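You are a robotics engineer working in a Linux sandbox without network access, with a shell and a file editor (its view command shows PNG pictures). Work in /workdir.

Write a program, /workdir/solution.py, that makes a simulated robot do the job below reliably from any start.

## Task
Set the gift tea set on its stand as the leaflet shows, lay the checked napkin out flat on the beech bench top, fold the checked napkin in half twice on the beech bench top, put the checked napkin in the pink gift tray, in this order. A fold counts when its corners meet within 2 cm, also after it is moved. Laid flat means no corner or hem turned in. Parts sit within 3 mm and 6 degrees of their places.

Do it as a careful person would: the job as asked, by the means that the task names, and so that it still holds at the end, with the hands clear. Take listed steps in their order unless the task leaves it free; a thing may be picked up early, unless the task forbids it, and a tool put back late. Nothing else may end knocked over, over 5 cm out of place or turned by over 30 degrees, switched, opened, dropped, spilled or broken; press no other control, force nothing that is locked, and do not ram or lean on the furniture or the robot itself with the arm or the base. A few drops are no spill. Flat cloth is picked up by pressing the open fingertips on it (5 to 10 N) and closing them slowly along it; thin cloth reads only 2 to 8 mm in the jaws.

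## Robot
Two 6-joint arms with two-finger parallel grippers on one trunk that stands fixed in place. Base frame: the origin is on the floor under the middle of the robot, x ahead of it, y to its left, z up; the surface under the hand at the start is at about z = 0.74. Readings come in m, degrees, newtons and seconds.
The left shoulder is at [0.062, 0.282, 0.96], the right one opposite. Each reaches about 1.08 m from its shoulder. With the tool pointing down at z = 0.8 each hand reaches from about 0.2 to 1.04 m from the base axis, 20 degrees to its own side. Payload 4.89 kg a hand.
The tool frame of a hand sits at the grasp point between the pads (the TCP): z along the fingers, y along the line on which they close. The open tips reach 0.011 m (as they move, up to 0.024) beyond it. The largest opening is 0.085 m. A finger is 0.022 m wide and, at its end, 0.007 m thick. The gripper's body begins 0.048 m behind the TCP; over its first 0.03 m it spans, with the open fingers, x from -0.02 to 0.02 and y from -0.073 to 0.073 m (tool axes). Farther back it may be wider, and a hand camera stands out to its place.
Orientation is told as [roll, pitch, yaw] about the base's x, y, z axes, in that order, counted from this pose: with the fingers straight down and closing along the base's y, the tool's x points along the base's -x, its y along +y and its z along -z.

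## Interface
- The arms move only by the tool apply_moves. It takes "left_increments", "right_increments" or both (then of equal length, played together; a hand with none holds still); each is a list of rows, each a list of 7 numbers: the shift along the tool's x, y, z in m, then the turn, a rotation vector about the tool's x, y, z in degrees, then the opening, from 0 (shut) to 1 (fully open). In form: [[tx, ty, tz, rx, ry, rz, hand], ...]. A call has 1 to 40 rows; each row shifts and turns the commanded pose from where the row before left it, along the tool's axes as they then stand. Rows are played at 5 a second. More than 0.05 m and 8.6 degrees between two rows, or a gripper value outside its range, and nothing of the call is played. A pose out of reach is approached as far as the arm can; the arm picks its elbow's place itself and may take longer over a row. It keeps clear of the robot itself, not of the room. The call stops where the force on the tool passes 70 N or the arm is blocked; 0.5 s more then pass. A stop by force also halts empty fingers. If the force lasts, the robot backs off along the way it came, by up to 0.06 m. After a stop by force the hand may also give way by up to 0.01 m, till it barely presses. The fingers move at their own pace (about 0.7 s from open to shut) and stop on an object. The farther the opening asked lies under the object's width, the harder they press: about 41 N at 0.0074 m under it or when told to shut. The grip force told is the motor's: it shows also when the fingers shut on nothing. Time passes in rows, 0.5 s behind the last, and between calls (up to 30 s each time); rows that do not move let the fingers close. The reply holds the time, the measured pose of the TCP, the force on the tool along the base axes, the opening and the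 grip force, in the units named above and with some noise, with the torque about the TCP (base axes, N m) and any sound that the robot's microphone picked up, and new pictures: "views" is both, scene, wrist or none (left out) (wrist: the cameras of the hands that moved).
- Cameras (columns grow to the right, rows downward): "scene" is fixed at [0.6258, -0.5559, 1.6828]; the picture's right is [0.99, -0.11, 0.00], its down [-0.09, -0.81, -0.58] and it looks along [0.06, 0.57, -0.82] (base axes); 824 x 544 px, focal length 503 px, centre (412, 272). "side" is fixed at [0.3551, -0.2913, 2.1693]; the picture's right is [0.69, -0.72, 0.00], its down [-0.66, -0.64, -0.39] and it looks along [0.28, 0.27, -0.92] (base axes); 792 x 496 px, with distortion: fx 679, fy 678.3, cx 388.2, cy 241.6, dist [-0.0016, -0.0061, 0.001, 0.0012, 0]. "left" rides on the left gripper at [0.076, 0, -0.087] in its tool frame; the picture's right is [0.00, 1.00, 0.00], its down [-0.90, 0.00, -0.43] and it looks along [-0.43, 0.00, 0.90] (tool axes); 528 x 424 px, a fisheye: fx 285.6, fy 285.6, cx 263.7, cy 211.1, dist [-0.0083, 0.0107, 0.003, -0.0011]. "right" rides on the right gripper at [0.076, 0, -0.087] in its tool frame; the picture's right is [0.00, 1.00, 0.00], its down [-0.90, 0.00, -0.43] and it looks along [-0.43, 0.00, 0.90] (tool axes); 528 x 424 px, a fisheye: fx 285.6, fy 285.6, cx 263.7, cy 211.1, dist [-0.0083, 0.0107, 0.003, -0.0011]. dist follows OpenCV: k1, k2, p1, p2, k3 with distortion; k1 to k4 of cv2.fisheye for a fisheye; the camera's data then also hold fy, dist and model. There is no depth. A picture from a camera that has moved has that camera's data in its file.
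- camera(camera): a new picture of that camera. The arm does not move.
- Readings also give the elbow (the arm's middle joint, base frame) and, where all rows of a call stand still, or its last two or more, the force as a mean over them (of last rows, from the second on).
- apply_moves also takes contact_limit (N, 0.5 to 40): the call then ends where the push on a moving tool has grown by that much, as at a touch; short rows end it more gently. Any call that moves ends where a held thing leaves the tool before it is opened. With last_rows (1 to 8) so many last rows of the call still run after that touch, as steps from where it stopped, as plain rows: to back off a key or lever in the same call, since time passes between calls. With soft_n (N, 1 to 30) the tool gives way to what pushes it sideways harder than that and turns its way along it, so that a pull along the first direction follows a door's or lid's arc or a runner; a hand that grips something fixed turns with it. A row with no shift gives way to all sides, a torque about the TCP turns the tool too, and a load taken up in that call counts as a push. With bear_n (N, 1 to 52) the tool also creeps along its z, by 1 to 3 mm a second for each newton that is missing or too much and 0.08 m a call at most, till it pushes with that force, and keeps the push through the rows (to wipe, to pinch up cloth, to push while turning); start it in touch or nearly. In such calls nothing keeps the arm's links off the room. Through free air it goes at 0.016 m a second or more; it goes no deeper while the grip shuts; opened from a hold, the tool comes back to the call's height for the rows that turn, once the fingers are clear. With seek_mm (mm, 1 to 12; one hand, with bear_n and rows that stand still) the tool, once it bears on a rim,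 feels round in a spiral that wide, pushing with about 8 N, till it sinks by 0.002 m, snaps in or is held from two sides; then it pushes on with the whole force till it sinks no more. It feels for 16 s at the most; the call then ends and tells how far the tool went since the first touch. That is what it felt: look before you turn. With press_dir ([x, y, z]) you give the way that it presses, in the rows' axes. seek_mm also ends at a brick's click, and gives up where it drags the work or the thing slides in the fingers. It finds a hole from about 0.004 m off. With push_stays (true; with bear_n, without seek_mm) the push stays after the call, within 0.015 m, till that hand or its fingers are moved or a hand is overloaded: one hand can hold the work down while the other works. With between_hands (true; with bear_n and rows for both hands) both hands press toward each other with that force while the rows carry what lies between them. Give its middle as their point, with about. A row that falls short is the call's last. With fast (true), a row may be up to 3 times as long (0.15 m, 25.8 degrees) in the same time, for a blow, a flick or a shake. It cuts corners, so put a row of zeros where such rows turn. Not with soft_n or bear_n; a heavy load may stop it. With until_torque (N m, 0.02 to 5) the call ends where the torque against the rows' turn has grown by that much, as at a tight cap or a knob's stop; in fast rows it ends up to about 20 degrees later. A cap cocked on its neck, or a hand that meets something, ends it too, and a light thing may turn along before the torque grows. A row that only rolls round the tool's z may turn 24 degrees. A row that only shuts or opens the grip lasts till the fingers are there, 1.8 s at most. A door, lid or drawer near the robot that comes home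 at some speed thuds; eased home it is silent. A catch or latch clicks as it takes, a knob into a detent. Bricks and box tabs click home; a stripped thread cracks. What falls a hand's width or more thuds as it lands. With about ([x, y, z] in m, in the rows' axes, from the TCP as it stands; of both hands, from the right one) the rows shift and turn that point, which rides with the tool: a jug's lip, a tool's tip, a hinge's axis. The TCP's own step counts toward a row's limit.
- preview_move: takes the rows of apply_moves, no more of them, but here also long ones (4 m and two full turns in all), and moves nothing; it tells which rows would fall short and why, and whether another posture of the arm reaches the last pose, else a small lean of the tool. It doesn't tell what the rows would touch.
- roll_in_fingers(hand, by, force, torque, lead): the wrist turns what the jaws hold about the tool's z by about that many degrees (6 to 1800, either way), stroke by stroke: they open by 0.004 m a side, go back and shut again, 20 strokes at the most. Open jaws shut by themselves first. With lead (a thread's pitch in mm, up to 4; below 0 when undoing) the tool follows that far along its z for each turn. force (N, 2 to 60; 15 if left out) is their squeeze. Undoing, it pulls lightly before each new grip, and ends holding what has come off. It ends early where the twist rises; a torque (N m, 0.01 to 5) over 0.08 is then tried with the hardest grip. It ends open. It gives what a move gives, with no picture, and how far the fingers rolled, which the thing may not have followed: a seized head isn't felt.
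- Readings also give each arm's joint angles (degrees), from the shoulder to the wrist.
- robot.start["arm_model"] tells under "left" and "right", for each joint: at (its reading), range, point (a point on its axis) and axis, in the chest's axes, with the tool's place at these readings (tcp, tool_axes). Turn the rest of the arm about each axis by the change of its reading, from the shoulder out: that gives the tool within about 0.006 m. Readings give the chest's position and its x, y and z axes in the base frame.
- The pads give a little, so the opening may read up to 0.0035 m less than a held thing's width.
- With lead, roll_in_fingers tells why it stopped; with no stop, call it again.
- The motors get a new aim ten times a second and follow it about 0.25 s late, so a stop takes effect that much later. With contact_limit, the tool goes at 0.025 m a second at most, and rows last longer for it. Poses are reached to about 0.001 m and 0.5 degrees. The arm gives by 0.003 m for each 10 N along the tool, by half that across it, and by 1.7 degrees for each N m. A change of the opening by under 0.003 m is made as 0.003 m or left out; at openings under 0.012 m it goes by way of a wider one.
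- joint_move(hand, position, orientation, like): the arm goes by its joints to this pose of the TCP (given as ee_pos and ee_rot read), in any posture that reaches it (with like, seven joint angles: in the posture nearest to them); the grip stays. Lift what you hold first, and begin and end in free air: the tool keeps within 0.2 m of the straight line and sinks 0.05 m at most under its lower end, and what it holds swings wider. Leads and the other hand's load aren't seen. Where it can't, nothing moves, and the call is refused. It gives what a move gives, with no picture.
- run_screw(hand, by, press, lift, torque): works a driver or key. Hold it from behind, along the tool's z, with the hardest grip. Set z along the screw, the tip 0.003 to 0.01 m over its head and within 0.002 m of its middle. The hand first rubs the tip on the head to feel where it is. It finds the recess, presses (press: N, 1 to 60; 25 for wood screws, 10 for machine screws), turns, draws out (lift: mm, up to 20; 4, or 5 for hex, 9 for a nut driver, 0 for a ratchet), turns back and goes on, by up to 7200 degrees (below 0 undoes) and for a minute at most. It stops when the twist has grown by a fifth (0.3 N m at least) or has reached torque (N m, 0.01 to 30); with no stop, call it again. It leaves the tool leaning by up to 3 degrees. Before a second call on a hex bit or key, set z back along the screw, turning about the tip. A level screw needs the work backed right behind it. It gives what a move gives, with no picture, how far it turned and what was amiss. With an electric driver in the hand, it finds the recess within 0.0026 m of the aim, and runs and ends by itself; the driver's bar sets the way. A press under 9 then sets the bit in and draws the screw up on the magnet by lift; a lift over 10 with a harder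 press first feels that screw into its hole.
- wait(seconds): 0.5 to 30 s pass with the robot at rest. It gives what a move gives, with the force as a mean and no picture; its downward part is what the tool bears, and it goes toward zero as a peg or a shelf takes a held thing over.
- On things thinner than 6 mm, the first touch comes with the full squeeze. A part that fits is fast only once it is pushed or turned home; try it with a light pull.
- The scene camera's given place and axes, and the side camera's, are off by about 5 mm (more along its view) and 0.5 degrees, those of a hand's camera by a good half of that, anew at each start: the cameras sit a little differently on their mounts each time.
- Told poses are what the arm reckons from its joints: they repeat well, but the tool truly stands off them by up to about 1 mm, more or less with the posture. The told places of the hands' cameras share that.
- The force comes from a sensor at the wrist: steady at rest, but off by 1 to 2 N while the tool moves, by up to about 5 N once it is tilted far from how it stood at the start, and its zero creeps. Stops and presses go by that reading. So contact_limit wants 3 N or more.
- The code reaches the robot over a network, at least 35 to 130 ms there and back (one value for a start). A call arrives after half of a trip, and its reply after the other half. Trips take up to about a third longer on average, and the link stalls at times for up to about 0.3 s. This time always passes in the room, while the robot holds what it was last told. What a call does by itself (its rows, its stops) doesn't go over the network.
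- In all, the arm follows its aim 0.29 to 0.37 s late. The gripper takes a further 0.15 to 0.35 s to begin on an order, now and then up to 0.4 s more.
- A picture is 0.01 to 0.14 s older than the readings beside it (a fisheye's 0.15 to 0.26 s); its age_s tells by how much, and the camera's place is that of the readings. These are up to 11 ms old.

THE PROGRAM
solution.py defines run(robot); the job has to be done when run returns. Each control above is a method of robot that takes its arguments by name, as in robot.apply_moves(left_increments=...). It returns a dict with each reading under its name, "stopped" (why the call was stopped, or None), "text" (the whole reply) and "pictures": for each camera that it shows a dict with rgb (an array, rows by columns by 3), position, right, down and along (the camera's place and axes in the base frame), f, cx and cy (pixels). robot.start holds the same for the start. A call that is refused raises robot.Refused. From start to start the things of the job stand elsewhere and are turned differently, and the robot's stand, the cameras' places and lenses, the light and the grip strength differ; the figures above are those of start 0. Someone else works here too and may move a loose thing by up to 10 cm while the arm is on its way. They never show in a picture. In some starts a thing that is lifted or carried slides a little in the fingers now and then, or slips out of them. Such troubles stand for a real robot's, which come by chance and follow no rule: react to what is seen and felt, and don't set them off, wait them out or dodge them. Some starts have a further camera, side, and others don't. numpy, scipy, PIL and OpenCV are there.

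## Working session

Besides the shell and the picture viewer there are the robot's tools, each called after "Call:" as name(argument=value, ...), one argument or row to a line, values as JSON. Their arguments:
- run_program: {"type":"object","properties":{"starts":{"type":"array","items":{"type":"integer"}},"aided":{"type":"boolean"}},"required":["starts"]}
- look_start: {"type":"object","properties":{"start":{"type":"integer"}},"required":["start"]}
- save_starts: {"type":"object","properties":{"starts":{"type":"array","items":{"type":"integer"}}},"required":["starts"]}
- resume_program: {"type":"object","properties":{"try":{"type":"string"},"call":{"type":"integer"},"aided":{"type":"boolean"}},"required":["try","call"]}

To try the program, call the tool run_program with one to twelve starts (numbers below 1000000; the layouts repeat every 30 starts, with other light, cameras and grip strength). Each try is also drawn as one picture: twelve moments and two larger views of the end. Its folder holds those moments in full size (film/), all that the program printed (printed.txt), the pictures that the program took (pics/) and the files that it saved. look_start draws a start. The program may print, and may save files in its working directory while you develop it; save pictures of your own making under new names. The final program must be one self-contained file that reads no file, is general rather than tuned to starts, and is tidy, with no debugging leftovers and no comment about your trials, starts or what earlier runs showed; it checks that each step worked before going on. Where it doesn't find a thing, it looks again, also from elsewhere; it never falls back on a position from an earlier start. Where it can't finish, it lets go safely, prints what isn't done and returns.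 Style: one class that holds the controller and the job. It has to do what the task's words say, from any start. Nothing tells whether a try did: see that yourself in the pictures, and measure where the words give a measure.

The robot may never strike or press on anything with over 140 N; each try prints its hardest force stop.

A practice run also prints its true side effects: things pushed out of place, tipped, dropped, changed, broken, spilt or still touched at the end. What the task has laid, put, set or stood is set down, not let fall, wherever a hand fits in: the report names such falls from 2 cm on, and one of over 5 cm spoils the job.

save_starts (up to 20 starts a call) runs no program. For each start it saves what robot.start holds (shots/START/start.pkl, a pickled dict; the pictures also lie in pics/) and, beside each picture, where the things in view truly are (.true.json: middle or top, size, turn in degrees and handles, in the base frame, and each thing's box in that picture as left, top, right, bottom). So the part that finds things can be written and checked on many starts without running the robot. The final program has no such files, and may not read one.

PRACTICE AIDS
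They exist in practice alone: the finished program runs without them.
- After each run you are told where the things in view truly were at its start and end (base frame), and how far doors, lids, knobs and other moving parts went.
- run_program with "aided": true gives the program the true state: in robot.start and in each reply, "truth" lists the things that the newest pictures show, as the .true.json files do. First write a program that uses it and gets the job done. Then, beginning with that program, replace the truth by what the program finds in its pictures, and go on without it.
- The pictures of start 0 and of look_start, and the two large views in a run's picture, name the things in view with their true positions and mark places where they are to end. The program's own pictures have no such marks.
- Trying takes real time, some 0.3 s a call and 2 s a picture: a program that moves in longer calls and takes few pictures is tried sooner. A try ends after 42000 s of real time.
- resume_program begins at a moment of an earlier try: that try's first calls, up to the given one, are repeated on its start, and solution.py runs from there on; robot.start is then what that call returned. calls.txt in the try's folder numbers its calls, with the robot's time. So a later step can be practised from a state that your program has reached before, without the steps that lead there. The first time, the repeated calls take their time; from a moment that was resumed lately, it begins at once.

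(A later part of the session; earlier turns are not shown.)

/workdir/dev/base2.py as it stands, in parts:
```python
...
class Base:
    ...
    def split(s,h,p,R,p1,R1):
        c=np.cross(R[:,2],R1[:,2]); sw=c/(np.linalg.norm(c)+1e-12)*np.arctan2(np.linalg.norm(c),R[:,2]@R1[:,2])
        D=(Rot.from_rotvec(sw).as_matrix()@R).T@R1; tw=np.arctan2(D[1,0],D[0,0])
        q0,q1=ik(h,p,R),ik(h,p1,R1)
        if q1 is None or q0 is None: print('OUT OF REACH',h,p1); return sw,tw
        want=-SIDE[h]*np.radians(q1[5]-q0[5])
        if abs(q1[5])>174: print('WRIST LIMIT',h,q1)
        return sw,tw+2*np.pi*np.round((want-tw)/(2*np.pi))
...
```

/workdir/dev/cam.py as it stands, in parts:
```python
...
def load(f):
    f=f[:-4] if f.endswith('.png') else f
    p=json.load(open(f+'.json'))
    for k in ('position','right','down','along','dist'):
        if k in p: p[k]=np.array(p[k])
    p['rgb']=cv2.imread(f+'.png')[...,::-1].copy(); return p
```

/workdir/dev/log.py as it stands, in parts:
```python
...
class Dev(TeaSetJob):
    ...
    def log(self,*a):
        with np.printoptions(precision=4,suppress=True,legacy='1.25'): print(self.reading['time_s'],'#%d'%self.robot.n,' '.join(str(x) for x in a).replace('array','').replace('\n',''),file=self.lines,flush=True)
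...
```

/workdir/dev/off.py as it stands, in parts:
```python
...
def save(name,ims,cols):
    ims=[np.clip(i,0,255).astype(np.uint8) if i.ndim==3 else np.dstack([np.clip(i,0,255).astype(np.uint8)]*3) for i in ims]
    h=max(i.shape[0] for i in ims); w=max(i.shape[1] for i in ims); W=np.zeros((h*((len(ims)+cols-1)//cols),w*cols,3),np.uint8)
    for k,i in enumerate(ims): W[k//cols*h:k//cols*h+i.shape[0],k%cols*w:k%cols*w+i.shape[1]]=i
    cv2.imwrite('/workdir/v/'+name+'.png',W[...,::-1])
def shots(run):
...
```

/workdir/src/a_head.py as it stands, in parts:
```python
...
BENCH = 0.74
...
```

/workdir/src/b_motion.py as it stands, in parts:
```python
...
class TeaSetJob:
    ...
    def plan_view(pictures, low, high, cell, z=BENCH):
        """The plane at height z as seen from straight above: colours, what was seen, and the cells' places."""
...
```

```bash
cd /workdir && python3 - <<'E'
import json,glob
d=json.load(open(glob.glob('shots/0/pics/*scene*.true.json')[0] if glob.glob('shots/0/pics/*scene*.true.json') else glob.glob('shots/0/*scene*.true.json')[0]))
for t in (d if isinstance(d,list) else d.get('things',d)):
    if 'napkin' in t['name'] or 'tray' in t['name']: print(t)
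E
ls runs/040_start0 runs/040_start0/film; cat dev/t_x4.py dev/t_sc.py dev/off.py
```

```text
{'name': 'checked napkin', 'centre': [0.654, 0.094, 0.761], 'corners': [[0.559, 0.181, 0.741], [0.596, 0.009, 0.741], [0.765, 0.105, 0.741], [0.734, 0.197, 0.753]], 'top_z': 0.804, 'own_corners': [[0.59, 0.073, 0.74], [0.684, 0.013, 0.745], [0.765, 0.105, 0.741], [0.559, 0.181, 0.741]], 'lies_open': 0.34, 'box': [349, 236, 440, 313]}
{'name': 'tray', 'top': [0.625, -0.258, 0.744], 'size': [0.212, 0.212], 'yaw': -87.0}
{'name': 'pink gift tray', 'centre': [0.625, -0.258, 0.751], 'size': [0.22, 0.22, 0.022], 'yaw': -87.0, 'tilt': 0, 'foot_top_z': [0.74, 0.762], 'box': [330, 368, 463, 505]}
runs/040_start0:
calls.txt
film
film.png
log.txt
pics
printed.txt
shots.pkl
solution.py
states.pkl

runs/040_start0/film:
00_0s.png
01_18s.png
02_47s.png
03_68s.png
04_88s.png
05_110s.png
06_142s.png
07_162s.png
08_178s.png
09_197s.png
10_234s.png
11_254s.png
exec(open('/workdir/dev/off.py').read())
run=sys.argv[1]; j,P=shots(run); j.front=0.2; j.right_edge=-1; ims=[]
for p in P:
    n=p['truth'].get('checked napkin')
    C=np.array(n[0]['own_corners']); c=np.array(n[0]['centre']); h=0.175
    im,_,_=j.plan_view([p],c-h,c+h,0.0009,BENCH+0.002); im=np.ascontiguousarray(np.clip(im[::-1,::-1]*190/np.percentile(im,90),0,255).astype(np.uint8))
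    px=lambda o:(int((c[1]+h-o[1])/0.0009),int((c[0]+h-o[0])/0.0009))
    for k,o in enumerate(C): cv2.circle(im,px(o),3,[(255,0,0),(255,255,0),(0,255,0),(255,0,255)][k],-1)
    sh=j.quadrangle(j.outline([p],c,0.3,0.00125))
    if sh: cv2.polylines(im,[np.array([px(o) for o in sh['points']])],True,(255,128,0),1)
    ims.append(im)
for f in sorted(glob.glob(f'/workdir/runs/{run}/pics/*_scene.png'))[:0 if len(sys.argv)>2 else 99]:
    J=json.load(open(f[:-3]+'json')); im=cv2.imread(f)[...,::-1]
    q=c+[0,0,0.03]-np.array(J['position']); u=J['cx']+J['f']*(q@J['right'])/(q@J['along']); v=J['cy']+J['f']*(q@J['down'])/(q@J['along'])
    ims.append(cv2.resize(cv2.getRectSubPix(np.ascontiguousarray(im),(194,194),(u,v)),None,fx=2,fy=2,interpolation=cv2.INTER_CUBIC))
save('sc',ims,4)
import sys,glob,json,cv2,numpy as np
exec(open('/workdir/dev/off.py').read())
run=sys.argv[1]; c=np.array([float(sys.argv[2]),float(sys.argv[3]),0.78]); ims=[]
for f in sorted(glob.glob(f'/workdir/runs/{run}/pics/*_scene.png'))[:0 if len(sys.argv)>4 else 99]:
    J=json.load(open(f[:-3]+'json')); im=cv2.imread(f)[...,::-1]
    q=c-np.array(J['position']); u=J['cx']+J['f']*(q@J['right'])/(q@J['along']); v=J['cy']+J['f']*(q@J['down'])/(q@J['along'])
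    ims.append(cv2.resize(cv2.getRectSubPix(np.ascontiguousarray(im),(170,170),(u,v)),None,fx=2.3,fy=2.3,interpolation=cv2.INTER_CUBIC))
j,P=shots(run)
for p in P:
    if p['by'][0] =='fold': continue
    if p['by'][0]!='look': ims.append(crop(p,p['tool'][0]+0.018*p['tool'][1][:,2]+0.015*p['tool'][1][:,0],49,4)*1.3); continue
    im,_,_=j.plan_view([p],c-0.19,c+0.19,0.001); ims.append(im[::-1,::-1]*0.9)
save('sc',ims,4)
import pickle,sys,glob,json
src=''.join(open(f).read() for f in sorted(glob.glob('/workdir/src/[a-y]_*.py')))
exec(compile(src,'all','exec'))
class Fake:
    def __init__(s,start): s.start=start
def job(i): return TeaSetJob(Fake(pickle.load(open(f'/workdir/shots/{i}/start.pkl','rb'))))
def save(name,ims,cols):
    ims=[np.clip(i,0,255).astype(np.uint8) if i.ndim==3 else np.dstack([np.clip(i,0,255).astype(np.uint8)]*3) for i in ims]
    h=max(i.shape[0] for i in ims); w=max(i.shape[1] for i in ims); W=np.zeros((h*((len(ims)+cols-1)//cols),w*cols,3),np.uint8)
    for k,i in enumerate(ims): W[k//cols*h:k//cols*h+i.shape[0],k%cols*w:k%cols*w+i.shape[1]]=i
    cv2.imwrite('/workdir/v/'+name+'.png',W[...,::-1])
def shots(run):
    S=pickle.load(open(f'/workdir/runs/{run}/shots.pkl','rb')); j=TeaSetJob(Fake(S[0]['reading'])); out=[]
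    for s in S:
        j.reading=s['reading']; j.mount[s['hand']]=s['mount'] if not isinstance(s['mount'],tuple) else j.mount[s['hand']]; j.balance[s['hand']]=s.get('balance',np.ones(3,np.float32)); raw={**s['raw'],'rgb':cv2.imdecode(s['raw']['rgb'],1)}
        p=j.develop(s['hand'],raw); p.update(tag=s['tag'],truth=s['truth'],by=s.get('by'),reading=s['reading']); p['told']=np.array(raw['position']); out.append(p)
        if len(out)==4 and isinstance(s['mount'],tuple):
            for h in SIDE:
                if [q for q in out if q['hand']==h]: j.calibrate([q for q in out if q['hand']==h])
    return j,out
R21=['021_start%d'%i for i in (0,3,4,7,8,11,19,24,25,22)]
def target(p,D=0.165): t,A=p['tool']; return t+A@(CAMERA+D*np.array([-0.259,0,0.966]))
def crop(p,c,r=50,s=2):
    u,v=project(p,np.array(c,float)); return cv2.resize(cv2.getRectSubPix(p['rgb'],(2*r,2*r),(float(u),float(v))),None,fx=s,fy=s,interpolation=cv2.INTER_CUBIC)
```

```bash
cd /workdir && ls runs | sed 's/_start.*//' | uniq -c | tr '\n' ' '; echo; for r in $(ls runs | grep -E '^0(2[6-9]|3[0-4])'); do n=$(grep -c NAP runs/$r/log.txt 2>/dev/null); [ "$n" != "0" ] && [ -n "$n" ] && echo "== $r" && grep -E "NAP" runs/$r/log.txt | cut -c1-170; done | head -150
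```

```text
      1 003       1 004       1 005       1 006       2 007       2 008       1 009       1 010       1 011       4 012       1 013       1 014       1 015       1 016       1 017       1 018       1 019       1 020      10 021       6 022       1 023       1 024       1 025       4 026       6 027       8 028       1 029       1 030       1 031       1 032       1 033       1 034       1 035       1 036       1 037       1 038       8 039       1 040       4 041      10 042      10 043       9 044 
== 027_start0
237.2 #117 NAP flat [[499, -181, 1], [508, 96, 4], [791, 92, 5], [785, -188, 8]] [277, 280, 283, 286, 397, 400] 0.99
268.5 #126 NAP released 3 [[501, -183, 1], [509, -167, 15], [779, -189, 2], [788, -183, 7]] [12, 23, 271, 278, 280, 287] 0.5
== 027_start19
256.4 #114 NAP flat [[636, -36, 9], [626, -309, 5], [340, -308, 1], [351, -20, 1]] [273, 286, 286, 288, 399, 402] 0.99
285.5 #123 NAP released 0 [[642, -40, 8], [615, -314, 4], [618, -300, 26], [623, -48, 17]] [22, 26, 252, 262, 266, 275] 0.5
319.9 #136 NAP settled [[642, -40, 7], [617, -316, 1], [627, -313, 6], [639, -32, 13]] [10, 12, 273, 277, 281, 285] 0.5
== 027_start24
275.4 #126 NAP flat [[781, -166, 3], [778, 113, 9], [489, 115, 1], [504, -167, 18]] [277, 279, 283, 289, 392, 405] 0.98
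307.6 #135 NAP released 0 [[781, -165, 2], [774, -161, 16], [508, -183, 7], [499, -162, 13]] [16, 24, 267, 274, 275, 282] 0.49
== 027_start7
156.6 #71 NAP flat [[497, -156, 1], [787, -149, 8], [786, 136, 2], [498, 128, 1]] [284, 285, 288, 290, 400, 411] 0.98
== 028_start0
262.3 #115 NAP flat [[791, 88, 1], [797, -188, 9], [517, -210, 1], [509, 71, 9]] [276, 281, 281, 283, 387, 405] 0.98
298.7 #124 NAP released 3 [[511, 74, 10], [519, -203, 8], [515, -212, 1], [512, 71, 5]] [6, 12, 274, 277, 283, 286] 0.5
331.7 #137 NAP settled [[514, 73, 6], [514, -206, 1], [516, -209, 1], [514, 68, 2]] [4, 6, 274, 277, 279, 282] 0.5
== 028_start11
328.3 #137 NAP flat [[780, -148, 1], [499, -144, 1], [489, 133, 11], [780, 129, 8]] [277, 277, 281, 291, 392, 405] 0.97
365.7 #146 NAP released 3 [[486, -149, 11], [507, -146, 1], [487, 135, 4], [482, 130, 2]] [7, 23, 277, 279, 282, 284] 0.51
399.2 #159 NAP settled [[481, -131, 7], [503, -128, 1], [464, 152, 3], [455, 149, 1]] [10, 23, 281, 281, 283, 284] 0.52
432.6 #170 NAP released 0 [[484, -126, 7], [506, -122, 1], [538, 5, 18], [507, -121, 17]] [16, 23, 26, 130, 132, 142] 0.26
469.8 #184 NAP settled [[512, -149, 2], [534, -144, 1], [552, -31, 13], [525, -167, 6]] [23, 23, 25, 115, 125, 139] 0.26
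518.6 #204 NAP loaded [[729, -286, 5], [760, -288, 5], [780, -217, 13], [736, -340, 13]] [31, 55, 58, 74, 86, 131] 0.22
548.1 #218 NAP end [[541, -185, 5], [565, -202, 5], [620, -151, 13], [518, -235, 14]] [29, 56, 58, 75, 86, 132] 0.22
== 028_start22
222.9 #98 NAP flat [[628, -1, 5], [623, -284, 5], [335, -276, 1], [348, 9, 8]] [280, 283, 285, 288, 402, 402] 1.0
260.1 #107 NAP released 1 [[628, 1, 4], [624, -3, 12], [360, 10, 17], [346, -2, 10]] [10, 20, 264, 268, 278, 282] 0.51
289.0 #119 NAP settled [[628, 0, 1], [633, 5, 1], [348, 12, 4], [346, -2, 6]] [7, 14, 280, 282, 285, 287] 0.51
322.2 #131 NAP released 0 [[622, 1, 2], [625, 7, 2], [639, 3, 6], [507, -65, 33]] [7, 15, 18, 136, 142, 151] 0.26
355.4 #144 NAP settled [[635, -19, 2], [636, -15, 1], [659, -20, 5], [531, -76, 13]] [4, 24, 24, 119, 122, 140] 0.26
== 028_start24
222.2 #94 NAP flat [[762, 117, 1], [783, -164, 13], [498, -189, 11], [481, 87, 2]] [277, 282, 283, 286, 393, 404] 0.99
260.0 #103 NAP released 3 [[485, 93, 16], [502, -188, 11], [501, -190, 9], [486, 88, 1]] [3, 16, 277, 279, 282, 284] 0.51
294.3 #116 NAP settled [[483, 94, 4], [501, -187, 5], [504, -187, 1], [484, 90, 1]] [5, 5, 278, 278, 282, 282] 0.5
== 028_start25
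287.2 #120 NAP flat [[733, 116, 3], [736, -166, 1], [452, -174, 5], [453, 105, 12]] [279, 280, 282, 284, 392, 404] 0.99
324.5 #129 NAP released 2 [[733, 115, 2], [719, 102, 13], [451, 108, 1], [452, 100, 10]] [12, 22, 267, 268, 282, 282] 0.5
353.2 #141 NAP settled [[733, 114, 2], [734, 117, 8], [453, 111, 1], [452, 100, 6]] [7, 12, 280, 281, 281, 283] 0.49
386.1 #153 NAP released 1 [[730, 117, 1], [729, 117, 14], [723, 99, 24], [744, 76, 4]] [13, 21, 30, 37, 43, 45] 0.24
414.9 #165 NAP settled [[779, 98, 2], [775, 101, 13], [777, 83, 24], [787, 61, 1]] [12, 21, 27, 33, 38, 43] 0.24
474.2 #186 NAP loaded [[646, -115, 5], [665, -129, 6], [671, -110, 15], [664, -119, 6]] [10, 15, 18, 22, 24, 27] 0.25
499.1 #200 NAP end [[654, -48, 5], [671, -65, 6], [679, -47, 15], [671, -54, 6]] [11, 14, 18, 22, 24, 27] 0.26
== 028_start7
546.6 #235 NAP flat [[506, -170, 2], [784, -145, 9], [776, 130, 1], [492, 116, 1]] [275, 279, 284, 286, 392, 404] 0.97
584.3 #244 NAP released 3 [[509, -165, 1], [512, -159, 13], [488, 106, 13], [498, 121, 1]] [14, 22, 266, 272, 281, 286] 0.48
617.6 #257 NAP settled [[497, -164, 1], [489, -165, 2], [478, 112, 11], [492, 117, 1]] [8, 18, 277, 277, 281, 282] 0.49
== 028_start8
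386.0 #177 NAP flat [[442, -202, 1], [446, 72, 1], [725, 85, 6], [728, -199, 6]] [274, 279, 284, 286, 391, 403] 0.97
423.1 #186 NAP released 2 [[445, 90, 18], [443, 76, 5], [727, 82, 5], [716, 81, 12]] [13, 19, 271, 273, 282, 284] 0.5
452.3 #198 NAP settled [[438, 94, 6], [444, 78, 1], [725, 79, 2], [726, 91, 1]] [12, 18, 281, 282, 287, 288] 0.49
485.3 #210 NAP released 1 [[724, 82, 2], [579, -27, 1], [719, 80, 2], [721, 88, 1]] [5, 7, 8, 176, 181, 183] 0.27
513.9 #222 NAP settled [[744, 61, 2], [608, -54, 3], [739, 57, 1], [741, 65, 1]] [5, 6, 8, 172, 178, 178] 0.26
== 030_start22
297.9 #125 NAP start [[628, 0, 1], [633, 5, 1], [348, 12, 4], [346, -2, 6]] [7, 14, 280, 282, 285, 287] 0.51
317.8 #131 NAP pinched [[616, 0, 3], [615, 6, 3], [366, 13, 5], [364, -1, 7]] [6, 14, 249, 250, 251, 252] 0.45
321.1 #133 NAP hanging [[409, -17, 19], [413, 0, 32], [399, 2, 23], [398, -1, 21]] [4, 17, 19, 20, 22, 22] 0.1
325.3 #135 NAP laid [[445, -17, 1], [460, -2, 1], [432, 8, 4], [431, 0, 5]] [8, 21, 22, 28, 29, 30] 0.26
328.2 #137 NAP released [[447, -17, 1], [462, -2, 1], [435, 8, 4], [433, -1, 5]] [9, 21, 22, 28, 29, 29] 0.27
== 031_start22
297.9 #125 NAP start [[628, 0, 1], [633, 5, 1], [348, 12, 4], [346, -2, 6]] [7, 14, 280, 282, 285, 287] 0.51
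317.9 #131 NAP pinched [[612, 0, 2], [616, 4, 4], [367, 12, 3], [360, -4, 6]] [6, 18, 245, 249, 252, 256] 0.44
321.2 #133 NAP hanging [[380, -20, 1], [373, 11, 24], [341, 31, 51], [320, -49, 4]] [39, 46, 67, 81, 83, 95] 0.11
323.8 #135 NAP half [[381, -27, 1], [423, 10, 1], [415, 21, 5], [343, -54, 5]] [14, 47, 56, 59, 103, 104] 0.17
326.7 #137 NAP laid [[405, -37, 10], [445, 4, 2], [436, 8, 3], [401, -64, 10]] [10, 27, 55, 58, 80, 81] 0.27
329.6 #139 NAP released [[404, -37, 8], [444, 4, 2], [437, 12, 1], [399, -62, 14]] [11, 26, 58, 59, 81, 84] 0.29
== 032_start22
297.9 #125 NAP start [[628, 0, 1], [633, 5, 1], [348, 12, 4], [346, -2, 6]] [7, 14, 280, 282, 285, 287] 0.51
321.4 #134 NAP pinched [[600, 1, 3], [602, 5, 3], [383, 14, 4], [379, 0, 7]] [4, 15, 217, 219, 221, 223] 0.4
324.9 #137 NAP hanging [[389, 5, 21], [390, 12, 21], [376, 10, 22], [374, 3, 21]] [7, 7, 14, 14, 15, 18] 0.07
327.5 #140 NAP half [[422, 6, 1], [430, 12, 3], [411, 15, 1], [414, 5, 1]] [8, 10, 10, 14, 18, 19] 0.12
330.4 #142 NAP laid [[443, 6, 2], [449, 13, 3], [440, 13, 8], [440, 4, 8]] [7, 9, 9, 10, 10, 14] 0.22
333.4 #144 NAP released [[447, 4, 2], [452, 10, 3], [444, 10, 8], [443, 1, 8]] [8, 8, 9, 9, 9, 14] 0.25
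== 033_start22
326.4 #134 NAP released [[434, -96, 1], [437, -87, 1], [425, -86, 2], [411, -112, 8]] [9, 12, 13, 29, 30, 37] 0.28
333.6 #137 Traceback (most recent call last):  File "solution.py", line 1195, in run    try: main(j)         ~~~~^^^  File "solution.py", line 1199, in main    j.tag='clo
```

```bash
cd /workdir && for r in 032 033 034 035 036 037 038; do echo "=== $r"; sed -n '/^class Dev(Dev)/,$p;/^def main/,$p' runs/${r}_start22/solution.py | awk '!s[$0]++' | grep -v ^STATE | cut -c1-220 > /tmp/m_$r.txt; grep VARIANTS= /tmp/m_$r.txt; grep NAP runs/${r}_start22/log.txt | cut -c1-150; done; cat /tmp/m_032.txt; echo; cat dev/x3.py
```

```text
=== 032
VARIANTS=dict(opening=0.07)
297.9 #125 NAP start [[628, 0, 1], [633, 5, 1], [348, 12, 4], [346, -2, 6]] [7, 14, 280, 282, 285, 287] 0.51
321.4 #134 NAP pinched [[600, 1, 3], [602, 5, 3], [383, 14, 4], [379, 0, 7]] [4, 15, 217, 219, 221, 223] 0.4
324.9 #137 NAP hanging [[389, 5, 21], [390, 12, 21], [376, 10, 22], [374, 3, 21]] [7, 7, 14, 14, 15, 18] 0.07
327.5 #140 NAP half [[422, 6, 1], [430, 12, 3], [411, 15, 1], [414, 5, 1]] [8, 10, 10, 14, 18, 19] 0.12
330.4 #142 NAP laid [[443, 6, 2], [449, 13, 3], [440, 13, 8], [440, 4, 8]] [7, 9, 9, 10, 10, 14] 0.22
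333.4 #144 NAP released [[447, 4, 2], [452, 10, 3], [444, 10, 8], [443, 1, 8]] [8, 8, 9, 9, 9, 14] 0.25
=== 033
326.4 #134 NAP released [[434, -96, 1], [437, -87, 1], [425, -86, 2], [411, -112, 8]] [9, 12, 13, 29, 30, 37] 0.28
333.6 #137 Traceback (most recent call last):  File "solution.py", line 1195, in run    try: main(j)         ~~~~^^^  File "solution.py", line 1199, i
=== 034
=== 035
VARIANTS=dict()
313.3 #130 NAP shut [0.004, 0.0033] [[599, 1, 3], [601, 5, 3], [381, 10, 5], [378, -4, 8]] [4, 15, 218, 220, 221, 223] 0.4
314.8 #133 NAP at [[600, 0, 3], [601, 5, 3], [379, 10, 5], [377, -4, 7]] [5, 14, 221, 222, 223, 224] 0.4
318.0 #136 NAP st 0 [0.0036, 0.0033] [[409, 8, 70], [422, 13, 72], [391, 8, 68], [390, -10, 54]] [14, 18, 23, 31, 32, 43] 0.08
320.6 #138 NAP st 3 [0.0036, 0.0033] [[376, -84, 24], [388, -78, 26], [356, -83, 23], [358, -103, 9]] [14, 20, 24, 30, 33, 43] 0.08
320.6 #139 NAP at [[374, -84, 24], [386, -79, 26], [355, -84, 22], [356, -103, 9]] [13, 19, 23, 30, 32, 42] 0.08
324.3 #142 NAP st 0 [0.0036, 0.0033] [[414, -81, 1], [421, -76, 3], [394, -79, 1], [383, -100, 7]] [9, 20, 24, 27, 37, 45] 0.2
326.4 #144 NAP st 3 [0.004, 0.0033] [[433, -82, 2], [438, -75, 3], [422, -80, 4], [411, -102, 8]] [9, 11, 17, 25, 30, 39] 0.23
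329.3 #146 NAP released [[434, -85, 1], [439, -79, 3], [424, -83, 3], [413, -106, 8]] [8, 10, 16, 26, 31, 38] 0.25
336.5 #149 Traceback (most recent call last):  File "solution.py", line 1195, in run    try: main(j)         ~~~~^^^  File "solution.py", line 1212, i
=== 036
VARIANTS=dict(ridge=0.083,rows=9)
310.6 #128 NAP shut [0.0043, 0.0099] [[588, 4, 3], [590, 9, 3], [397, 15, 3], [380, -10, 10]] [5, 31, 191, 193, 209, 211] 0.37
316.5 #131 NAP st [0.0043, 0.0092] [[375, -78, 31], [376, -76, 29], [363, -68, 31], [359, -104, 1]] [3, 15, 16, 43, 43, 47] 0.08
320.8 #133 NAP st [0.0043, 0.0092] [[443, -79, 1], [453, -76, 2], [436, -70, 1], [407, -101, 9]] [10, 11, 18, 43, 43, 53] 0.22
323.7 #135 NAP released [[441, -79, 1], [451, -75, 3], [436, -70, 1], [409, -100, 9]] [10, 11, 16, 39, 41, 49] 0.27
330.8 #138 Traceback (most recent call last):  File "solution.py", line 1195, in run    try: main(j)         ~~~~^^^  File "solution.py", line 1215, i
=== 037
VARIANTS=dict(insets=(0.02,0.042))
313.8 #128 NAP shut [0.0033, 0.0026] [[600, 1, 3], [604, 4, 4], [384, 16, 4], [381, 1, 7]] [5, 16, 217, 219, 220, 223] 0.4
319.8 #131 NAP st [0.0033, 0.0026] [[368, -71, 27], [373, -69, 23], [355, -65, 30], [356, -76, 26]] [7, 12, 13, 15, 19, 20] 0.08
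324.9 #133 NAP st [0.0033, 0.0033] [[433, -72, 3], [434, -67, 3], [427, -68, 9], [427, -77, 9]] [5, 9, 9, 9, 10, 14] 0.21
327.9 #135 NAP released [[435, -77, 3], [436, -72, 3], [429, -75, 9], [429, -84, 9]] [5, 9, 9, 10, 11, 15] 0.25
=== 038
VARIANTS=dict(stages=[(0.25,5)],wait=1,rows=2)
315.4 #129 NAP shut [0.004, 0.0036] [[599, -2, 3], [600, 4, 3], [380, 5, 6], [378, -9, 9]] [6, 14, 219, 220, 221, 222] 0.4
321.5 #132 NAP st [0.0033, 0.0036] [[371, -81, 25], [379, -73, 28], [359, -78, 22], [355, -102, 8]] [12, 13, 21, 28, 31, 43] 0.07
325.8 #134 NAP st [0.0036, 0.0036] [[434, -81, 1], [441, -72, 4], [423, -78, 3], [410, -104, 7]] [12, 12, 19, 29, 34, 45] 0.22
328.8 #136 NAP released [[437, -80, 1], [444, -71, 4], [426, -77, 2], [413, -103, 7]] [11, 12, 19, 29, 34, 45] 0.27
336.0 #139 Traceback (most recent call last):  File "solution.py", line 1195, in run    try: main(j)         ~~~~^^^  File "solution.py", line 1215, i
def main(j):
    j.tag='cloth'; v=j.see_napkin(); sh=j.quadrangle(v); P=sh['points']; j.log(sh); j.nap('start')
    C=np.array(j.truth['checked napkin'][0]['own_corners'])
    k=min(range(4),key=lambda k:np.linalg.norm(C[:,None]-P[[k,(k+1)%4]],axis=-1).min(1).sum())
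    j.park('left','right')
    ridge(j,P,k,(0.028,0.02),**VARIANTS)
    j.log(j.quadrangle(j.see_napkin())); j.park('left','right')
VARIANTS=dict(opening=0.07)

class Dev(Dev):
    def follow(j,st,step):
        TeaSetJob.follow(j,st,step); j.nap('st %s'%([j.width(h) for h in SIDE]))
    def gather(j,shifts,rows):
        V=VARIANTS
        for g,n in V.get('stages',[]): j.move({h:[j.to(rows=4),j.to(opening=g,rows=n)] for h in shifts},bear_n=V.get('force',7))
        j.move({h:[j.to(rows=V.get('wait',4)),j.to(opening=0.12,rows=V.get('rows',7)),j.to(opening=0)] for h in shifts},bear_n=V.get('force',7))
        j.nap('shut %s'%[j.width(h) for h in SIDE])
        j.move({h:[j.to(j.pose(h)[0]+0.015*UP,rows=2)] for h in shifts}); j.log('pinched',[j.width(h) for h in SIDE])
    def plan_fold(j,P,edges,insets): return TeaSetJob.plan_fold(j,P,edges,VARIANTS.get('insets',insets))
    def lies_at(j,*a): return True
    def shoot(j,h):
        if sys._getframe(1).f_code.co_name!='fold': return super().shoot(h)
def main(j):
    global RIDGE
    RIDGE=VARIANTS.get('ridge',RIDGE)
    j.tag='cloth'; P=j.see_folded(heading(-90),(NAPKIN,NAPKIN/2))
    P=j.fold(P,False)
```

```bash
cd /workdir && grep -E "shot|NAP" runs/028_start11/log.txt | sed -n '/NAP flat/,$p' | cut -c1-150 | head -20; cat > dev/t_f1.py <<'E'
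exec(open('/workdir/dev/off.py').read())
ims=[]
for run in sys.argv[1:]:
    j,P=shots(run); j.front=0.2; j.right_edge=-1
    L=open(f'/workdir/runs/{run}/log.txt').read().split('\n')
    i=[k for k,l in enumerate(L) if 'NAP settled' in l][0]
    ks=[int(l.split()[3]) for l in L[i:] if ' shot ' in l][:1]
    for k in ks:
        p=P[k]; n=p['truth']['checked napkin'][0]; C=np.array(n['own_corners']); c=np.array(n['centre']); h=0.175; print(run,k,n['top_z'],p['by'])
        im,_,_=j.plan_view([p],c-h,c+h,0.0007,BENCH+0.002); im=np.ascontiguousarray(np.clip(im[::-1,::-1]*190/np.percentile(im,90),0,255).astype(np.uint8))
        px=lambda o:(int((c[1]+h-o[1])/0.0007),int((c[0]+h-o[0])/0.0007))
        for k,o in enumerate(C): cv2.circle(im,px(o),2,[(255,0,0),(255,255,0),(0,255,0),(255,0,255)][k],-1)
        ims.append(im)
save('sc',ims,3)
E
OMP_NUM_THREADS=1 python3 dev/t_f1.py 028_start11 028_start22 028_start8 028_start25 028_start7 028_start24
```

```text
328.3 #137 NAP flat [[780, -148, 1], [499, -144, 1], [489, 133, 11], [780, 129, 8]] [277, 277, 281, 291, 392, 405] 0.97
346.0 #139 shot 23 left pinch/fold/main ([[780, -148, 1], [499, -144, 1], [489, 133, 11], [780, 129, 8]], 0.97)
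346.0 #140 shot 24 right pinch/fold/main ([[780, -148, 1], [499, -144, 1], [489, 133, 11], [780, 129, 8]], 0.97)
365.7 #146 NAP released 3 [[486, -149, 11], [507, -146, 1], [487, 135, 4], [482, 130, 2]] [7, 23, 277, 279, 282, 284] 0.51
372.4 #149 shot 25 right look/see_napkin/main ([[486, -149, 11], [507, -146, 1], [487, 135, 4], [482, 130, 2]], 0.51)
399.2 #159 NAP settled [[481, -131, 7], [503, -128, 1], [464, 152, 3], [455, 149, 1]] [10, 23, 281, 281, 283, 284] 0.52
402.8 #161 shot 26 left look/see_napkin/main ([[481, -131, 7], [503, -128, 1], [464, 152, 3], [455, 149, 1]], 0.52)
413.2 #163 shot 27 left pinch/fold/main ([[481, -131, 7], [503, -128, 1], [464, 152, 3], [455, 149, 1]], 0.52)
413.2 #164 shot 28 right pinch/fold/main ([[481, -131, 7], [503, -128, 1], [464, 152, 3], [455, 149, 1]], 0.52)
432.6 #170 NAP released 0 [[484, -126, 7], [506, -122, 1], [538, 5, 18], [507, -121, 17]] [16, 23, 26, 130, 132, 142] 0.26
439.2 #173 shot 29 right look/see_napkin/main ([[484, -126, 7], [506, -122, 1], [538, 5, 18], [507, -121, 17]], 0.26)
469.8 #184 NAP settled [[512, -149, 2], [534, -144, 1], [552, -31, 13], [525, -167, 6]] [23, 23, 25, 115, 125, 139] 0.26
472.9 #186 shot 30 right look/see_napkin/main ([[512, -149, 2], [534, -144, 1], [552, -31, 13], [525, -167, 6]], 0.26)
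476.9 #188 shot 31 right look/see_tray/slide_tray ([[512, -149, 2], [534, -144, 1], [552, -31, 13], [525, -167, 6]], 0.26)
496.5 #196 shot 32 right look/see_tray/slide_tray ([[512, -149, 2], [534, -144, 1], [552, -31, 13], [525, -167, 6]], 0.26)
500.4 #198 shot 33 right pinch/load_tray/main ([[512, -149, 2], [534, -144, 1], [552, -31, 13], [525, -167, 6]], 0.26)
518.6 #204 NAP loaded [[729, -286, 5], [760, -288, 5], [780, -217, 13], [736, -340, 13]] [31, 55, 58, 74, 86, 131] 0.22
521.5 #206 shot 34 right look/see_napkin/main ([[729, -286, 5], [760, -288, 5], [780, -217, 13], [736, -340, 13]], 0.22)
523.7 #208 shot 35 right look/see_tray/slide_tray ([[729, -286, 5], [760, -288, 5], [780, -217, 13], [736, -340, 13]], 0.22)
544.8 #216 shot 36 right look/see_tray/slide_tray ([[541, -185, 5], [565, -202, 5], [620, -151, 13], [518, -235, 14]], 0.22)
028_start11 26 0.755 ['look', 'see_napkin', 'main', 'run']
028_start22 18 0.755 ['look', 'see_napkin', 'main', 'run']
028_start8 28 0.755 ['look', 'see_napkin', 'main', 'run']
028_start25 24 0.757 ['look', 'see_napkin', 'main', 'run']
028_start7 35 0.767 ['look', 'see_napkin', 'main', 'run']
028_start24 18 0.748 ['look', 'see_napkin', 'main', 'run']
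```

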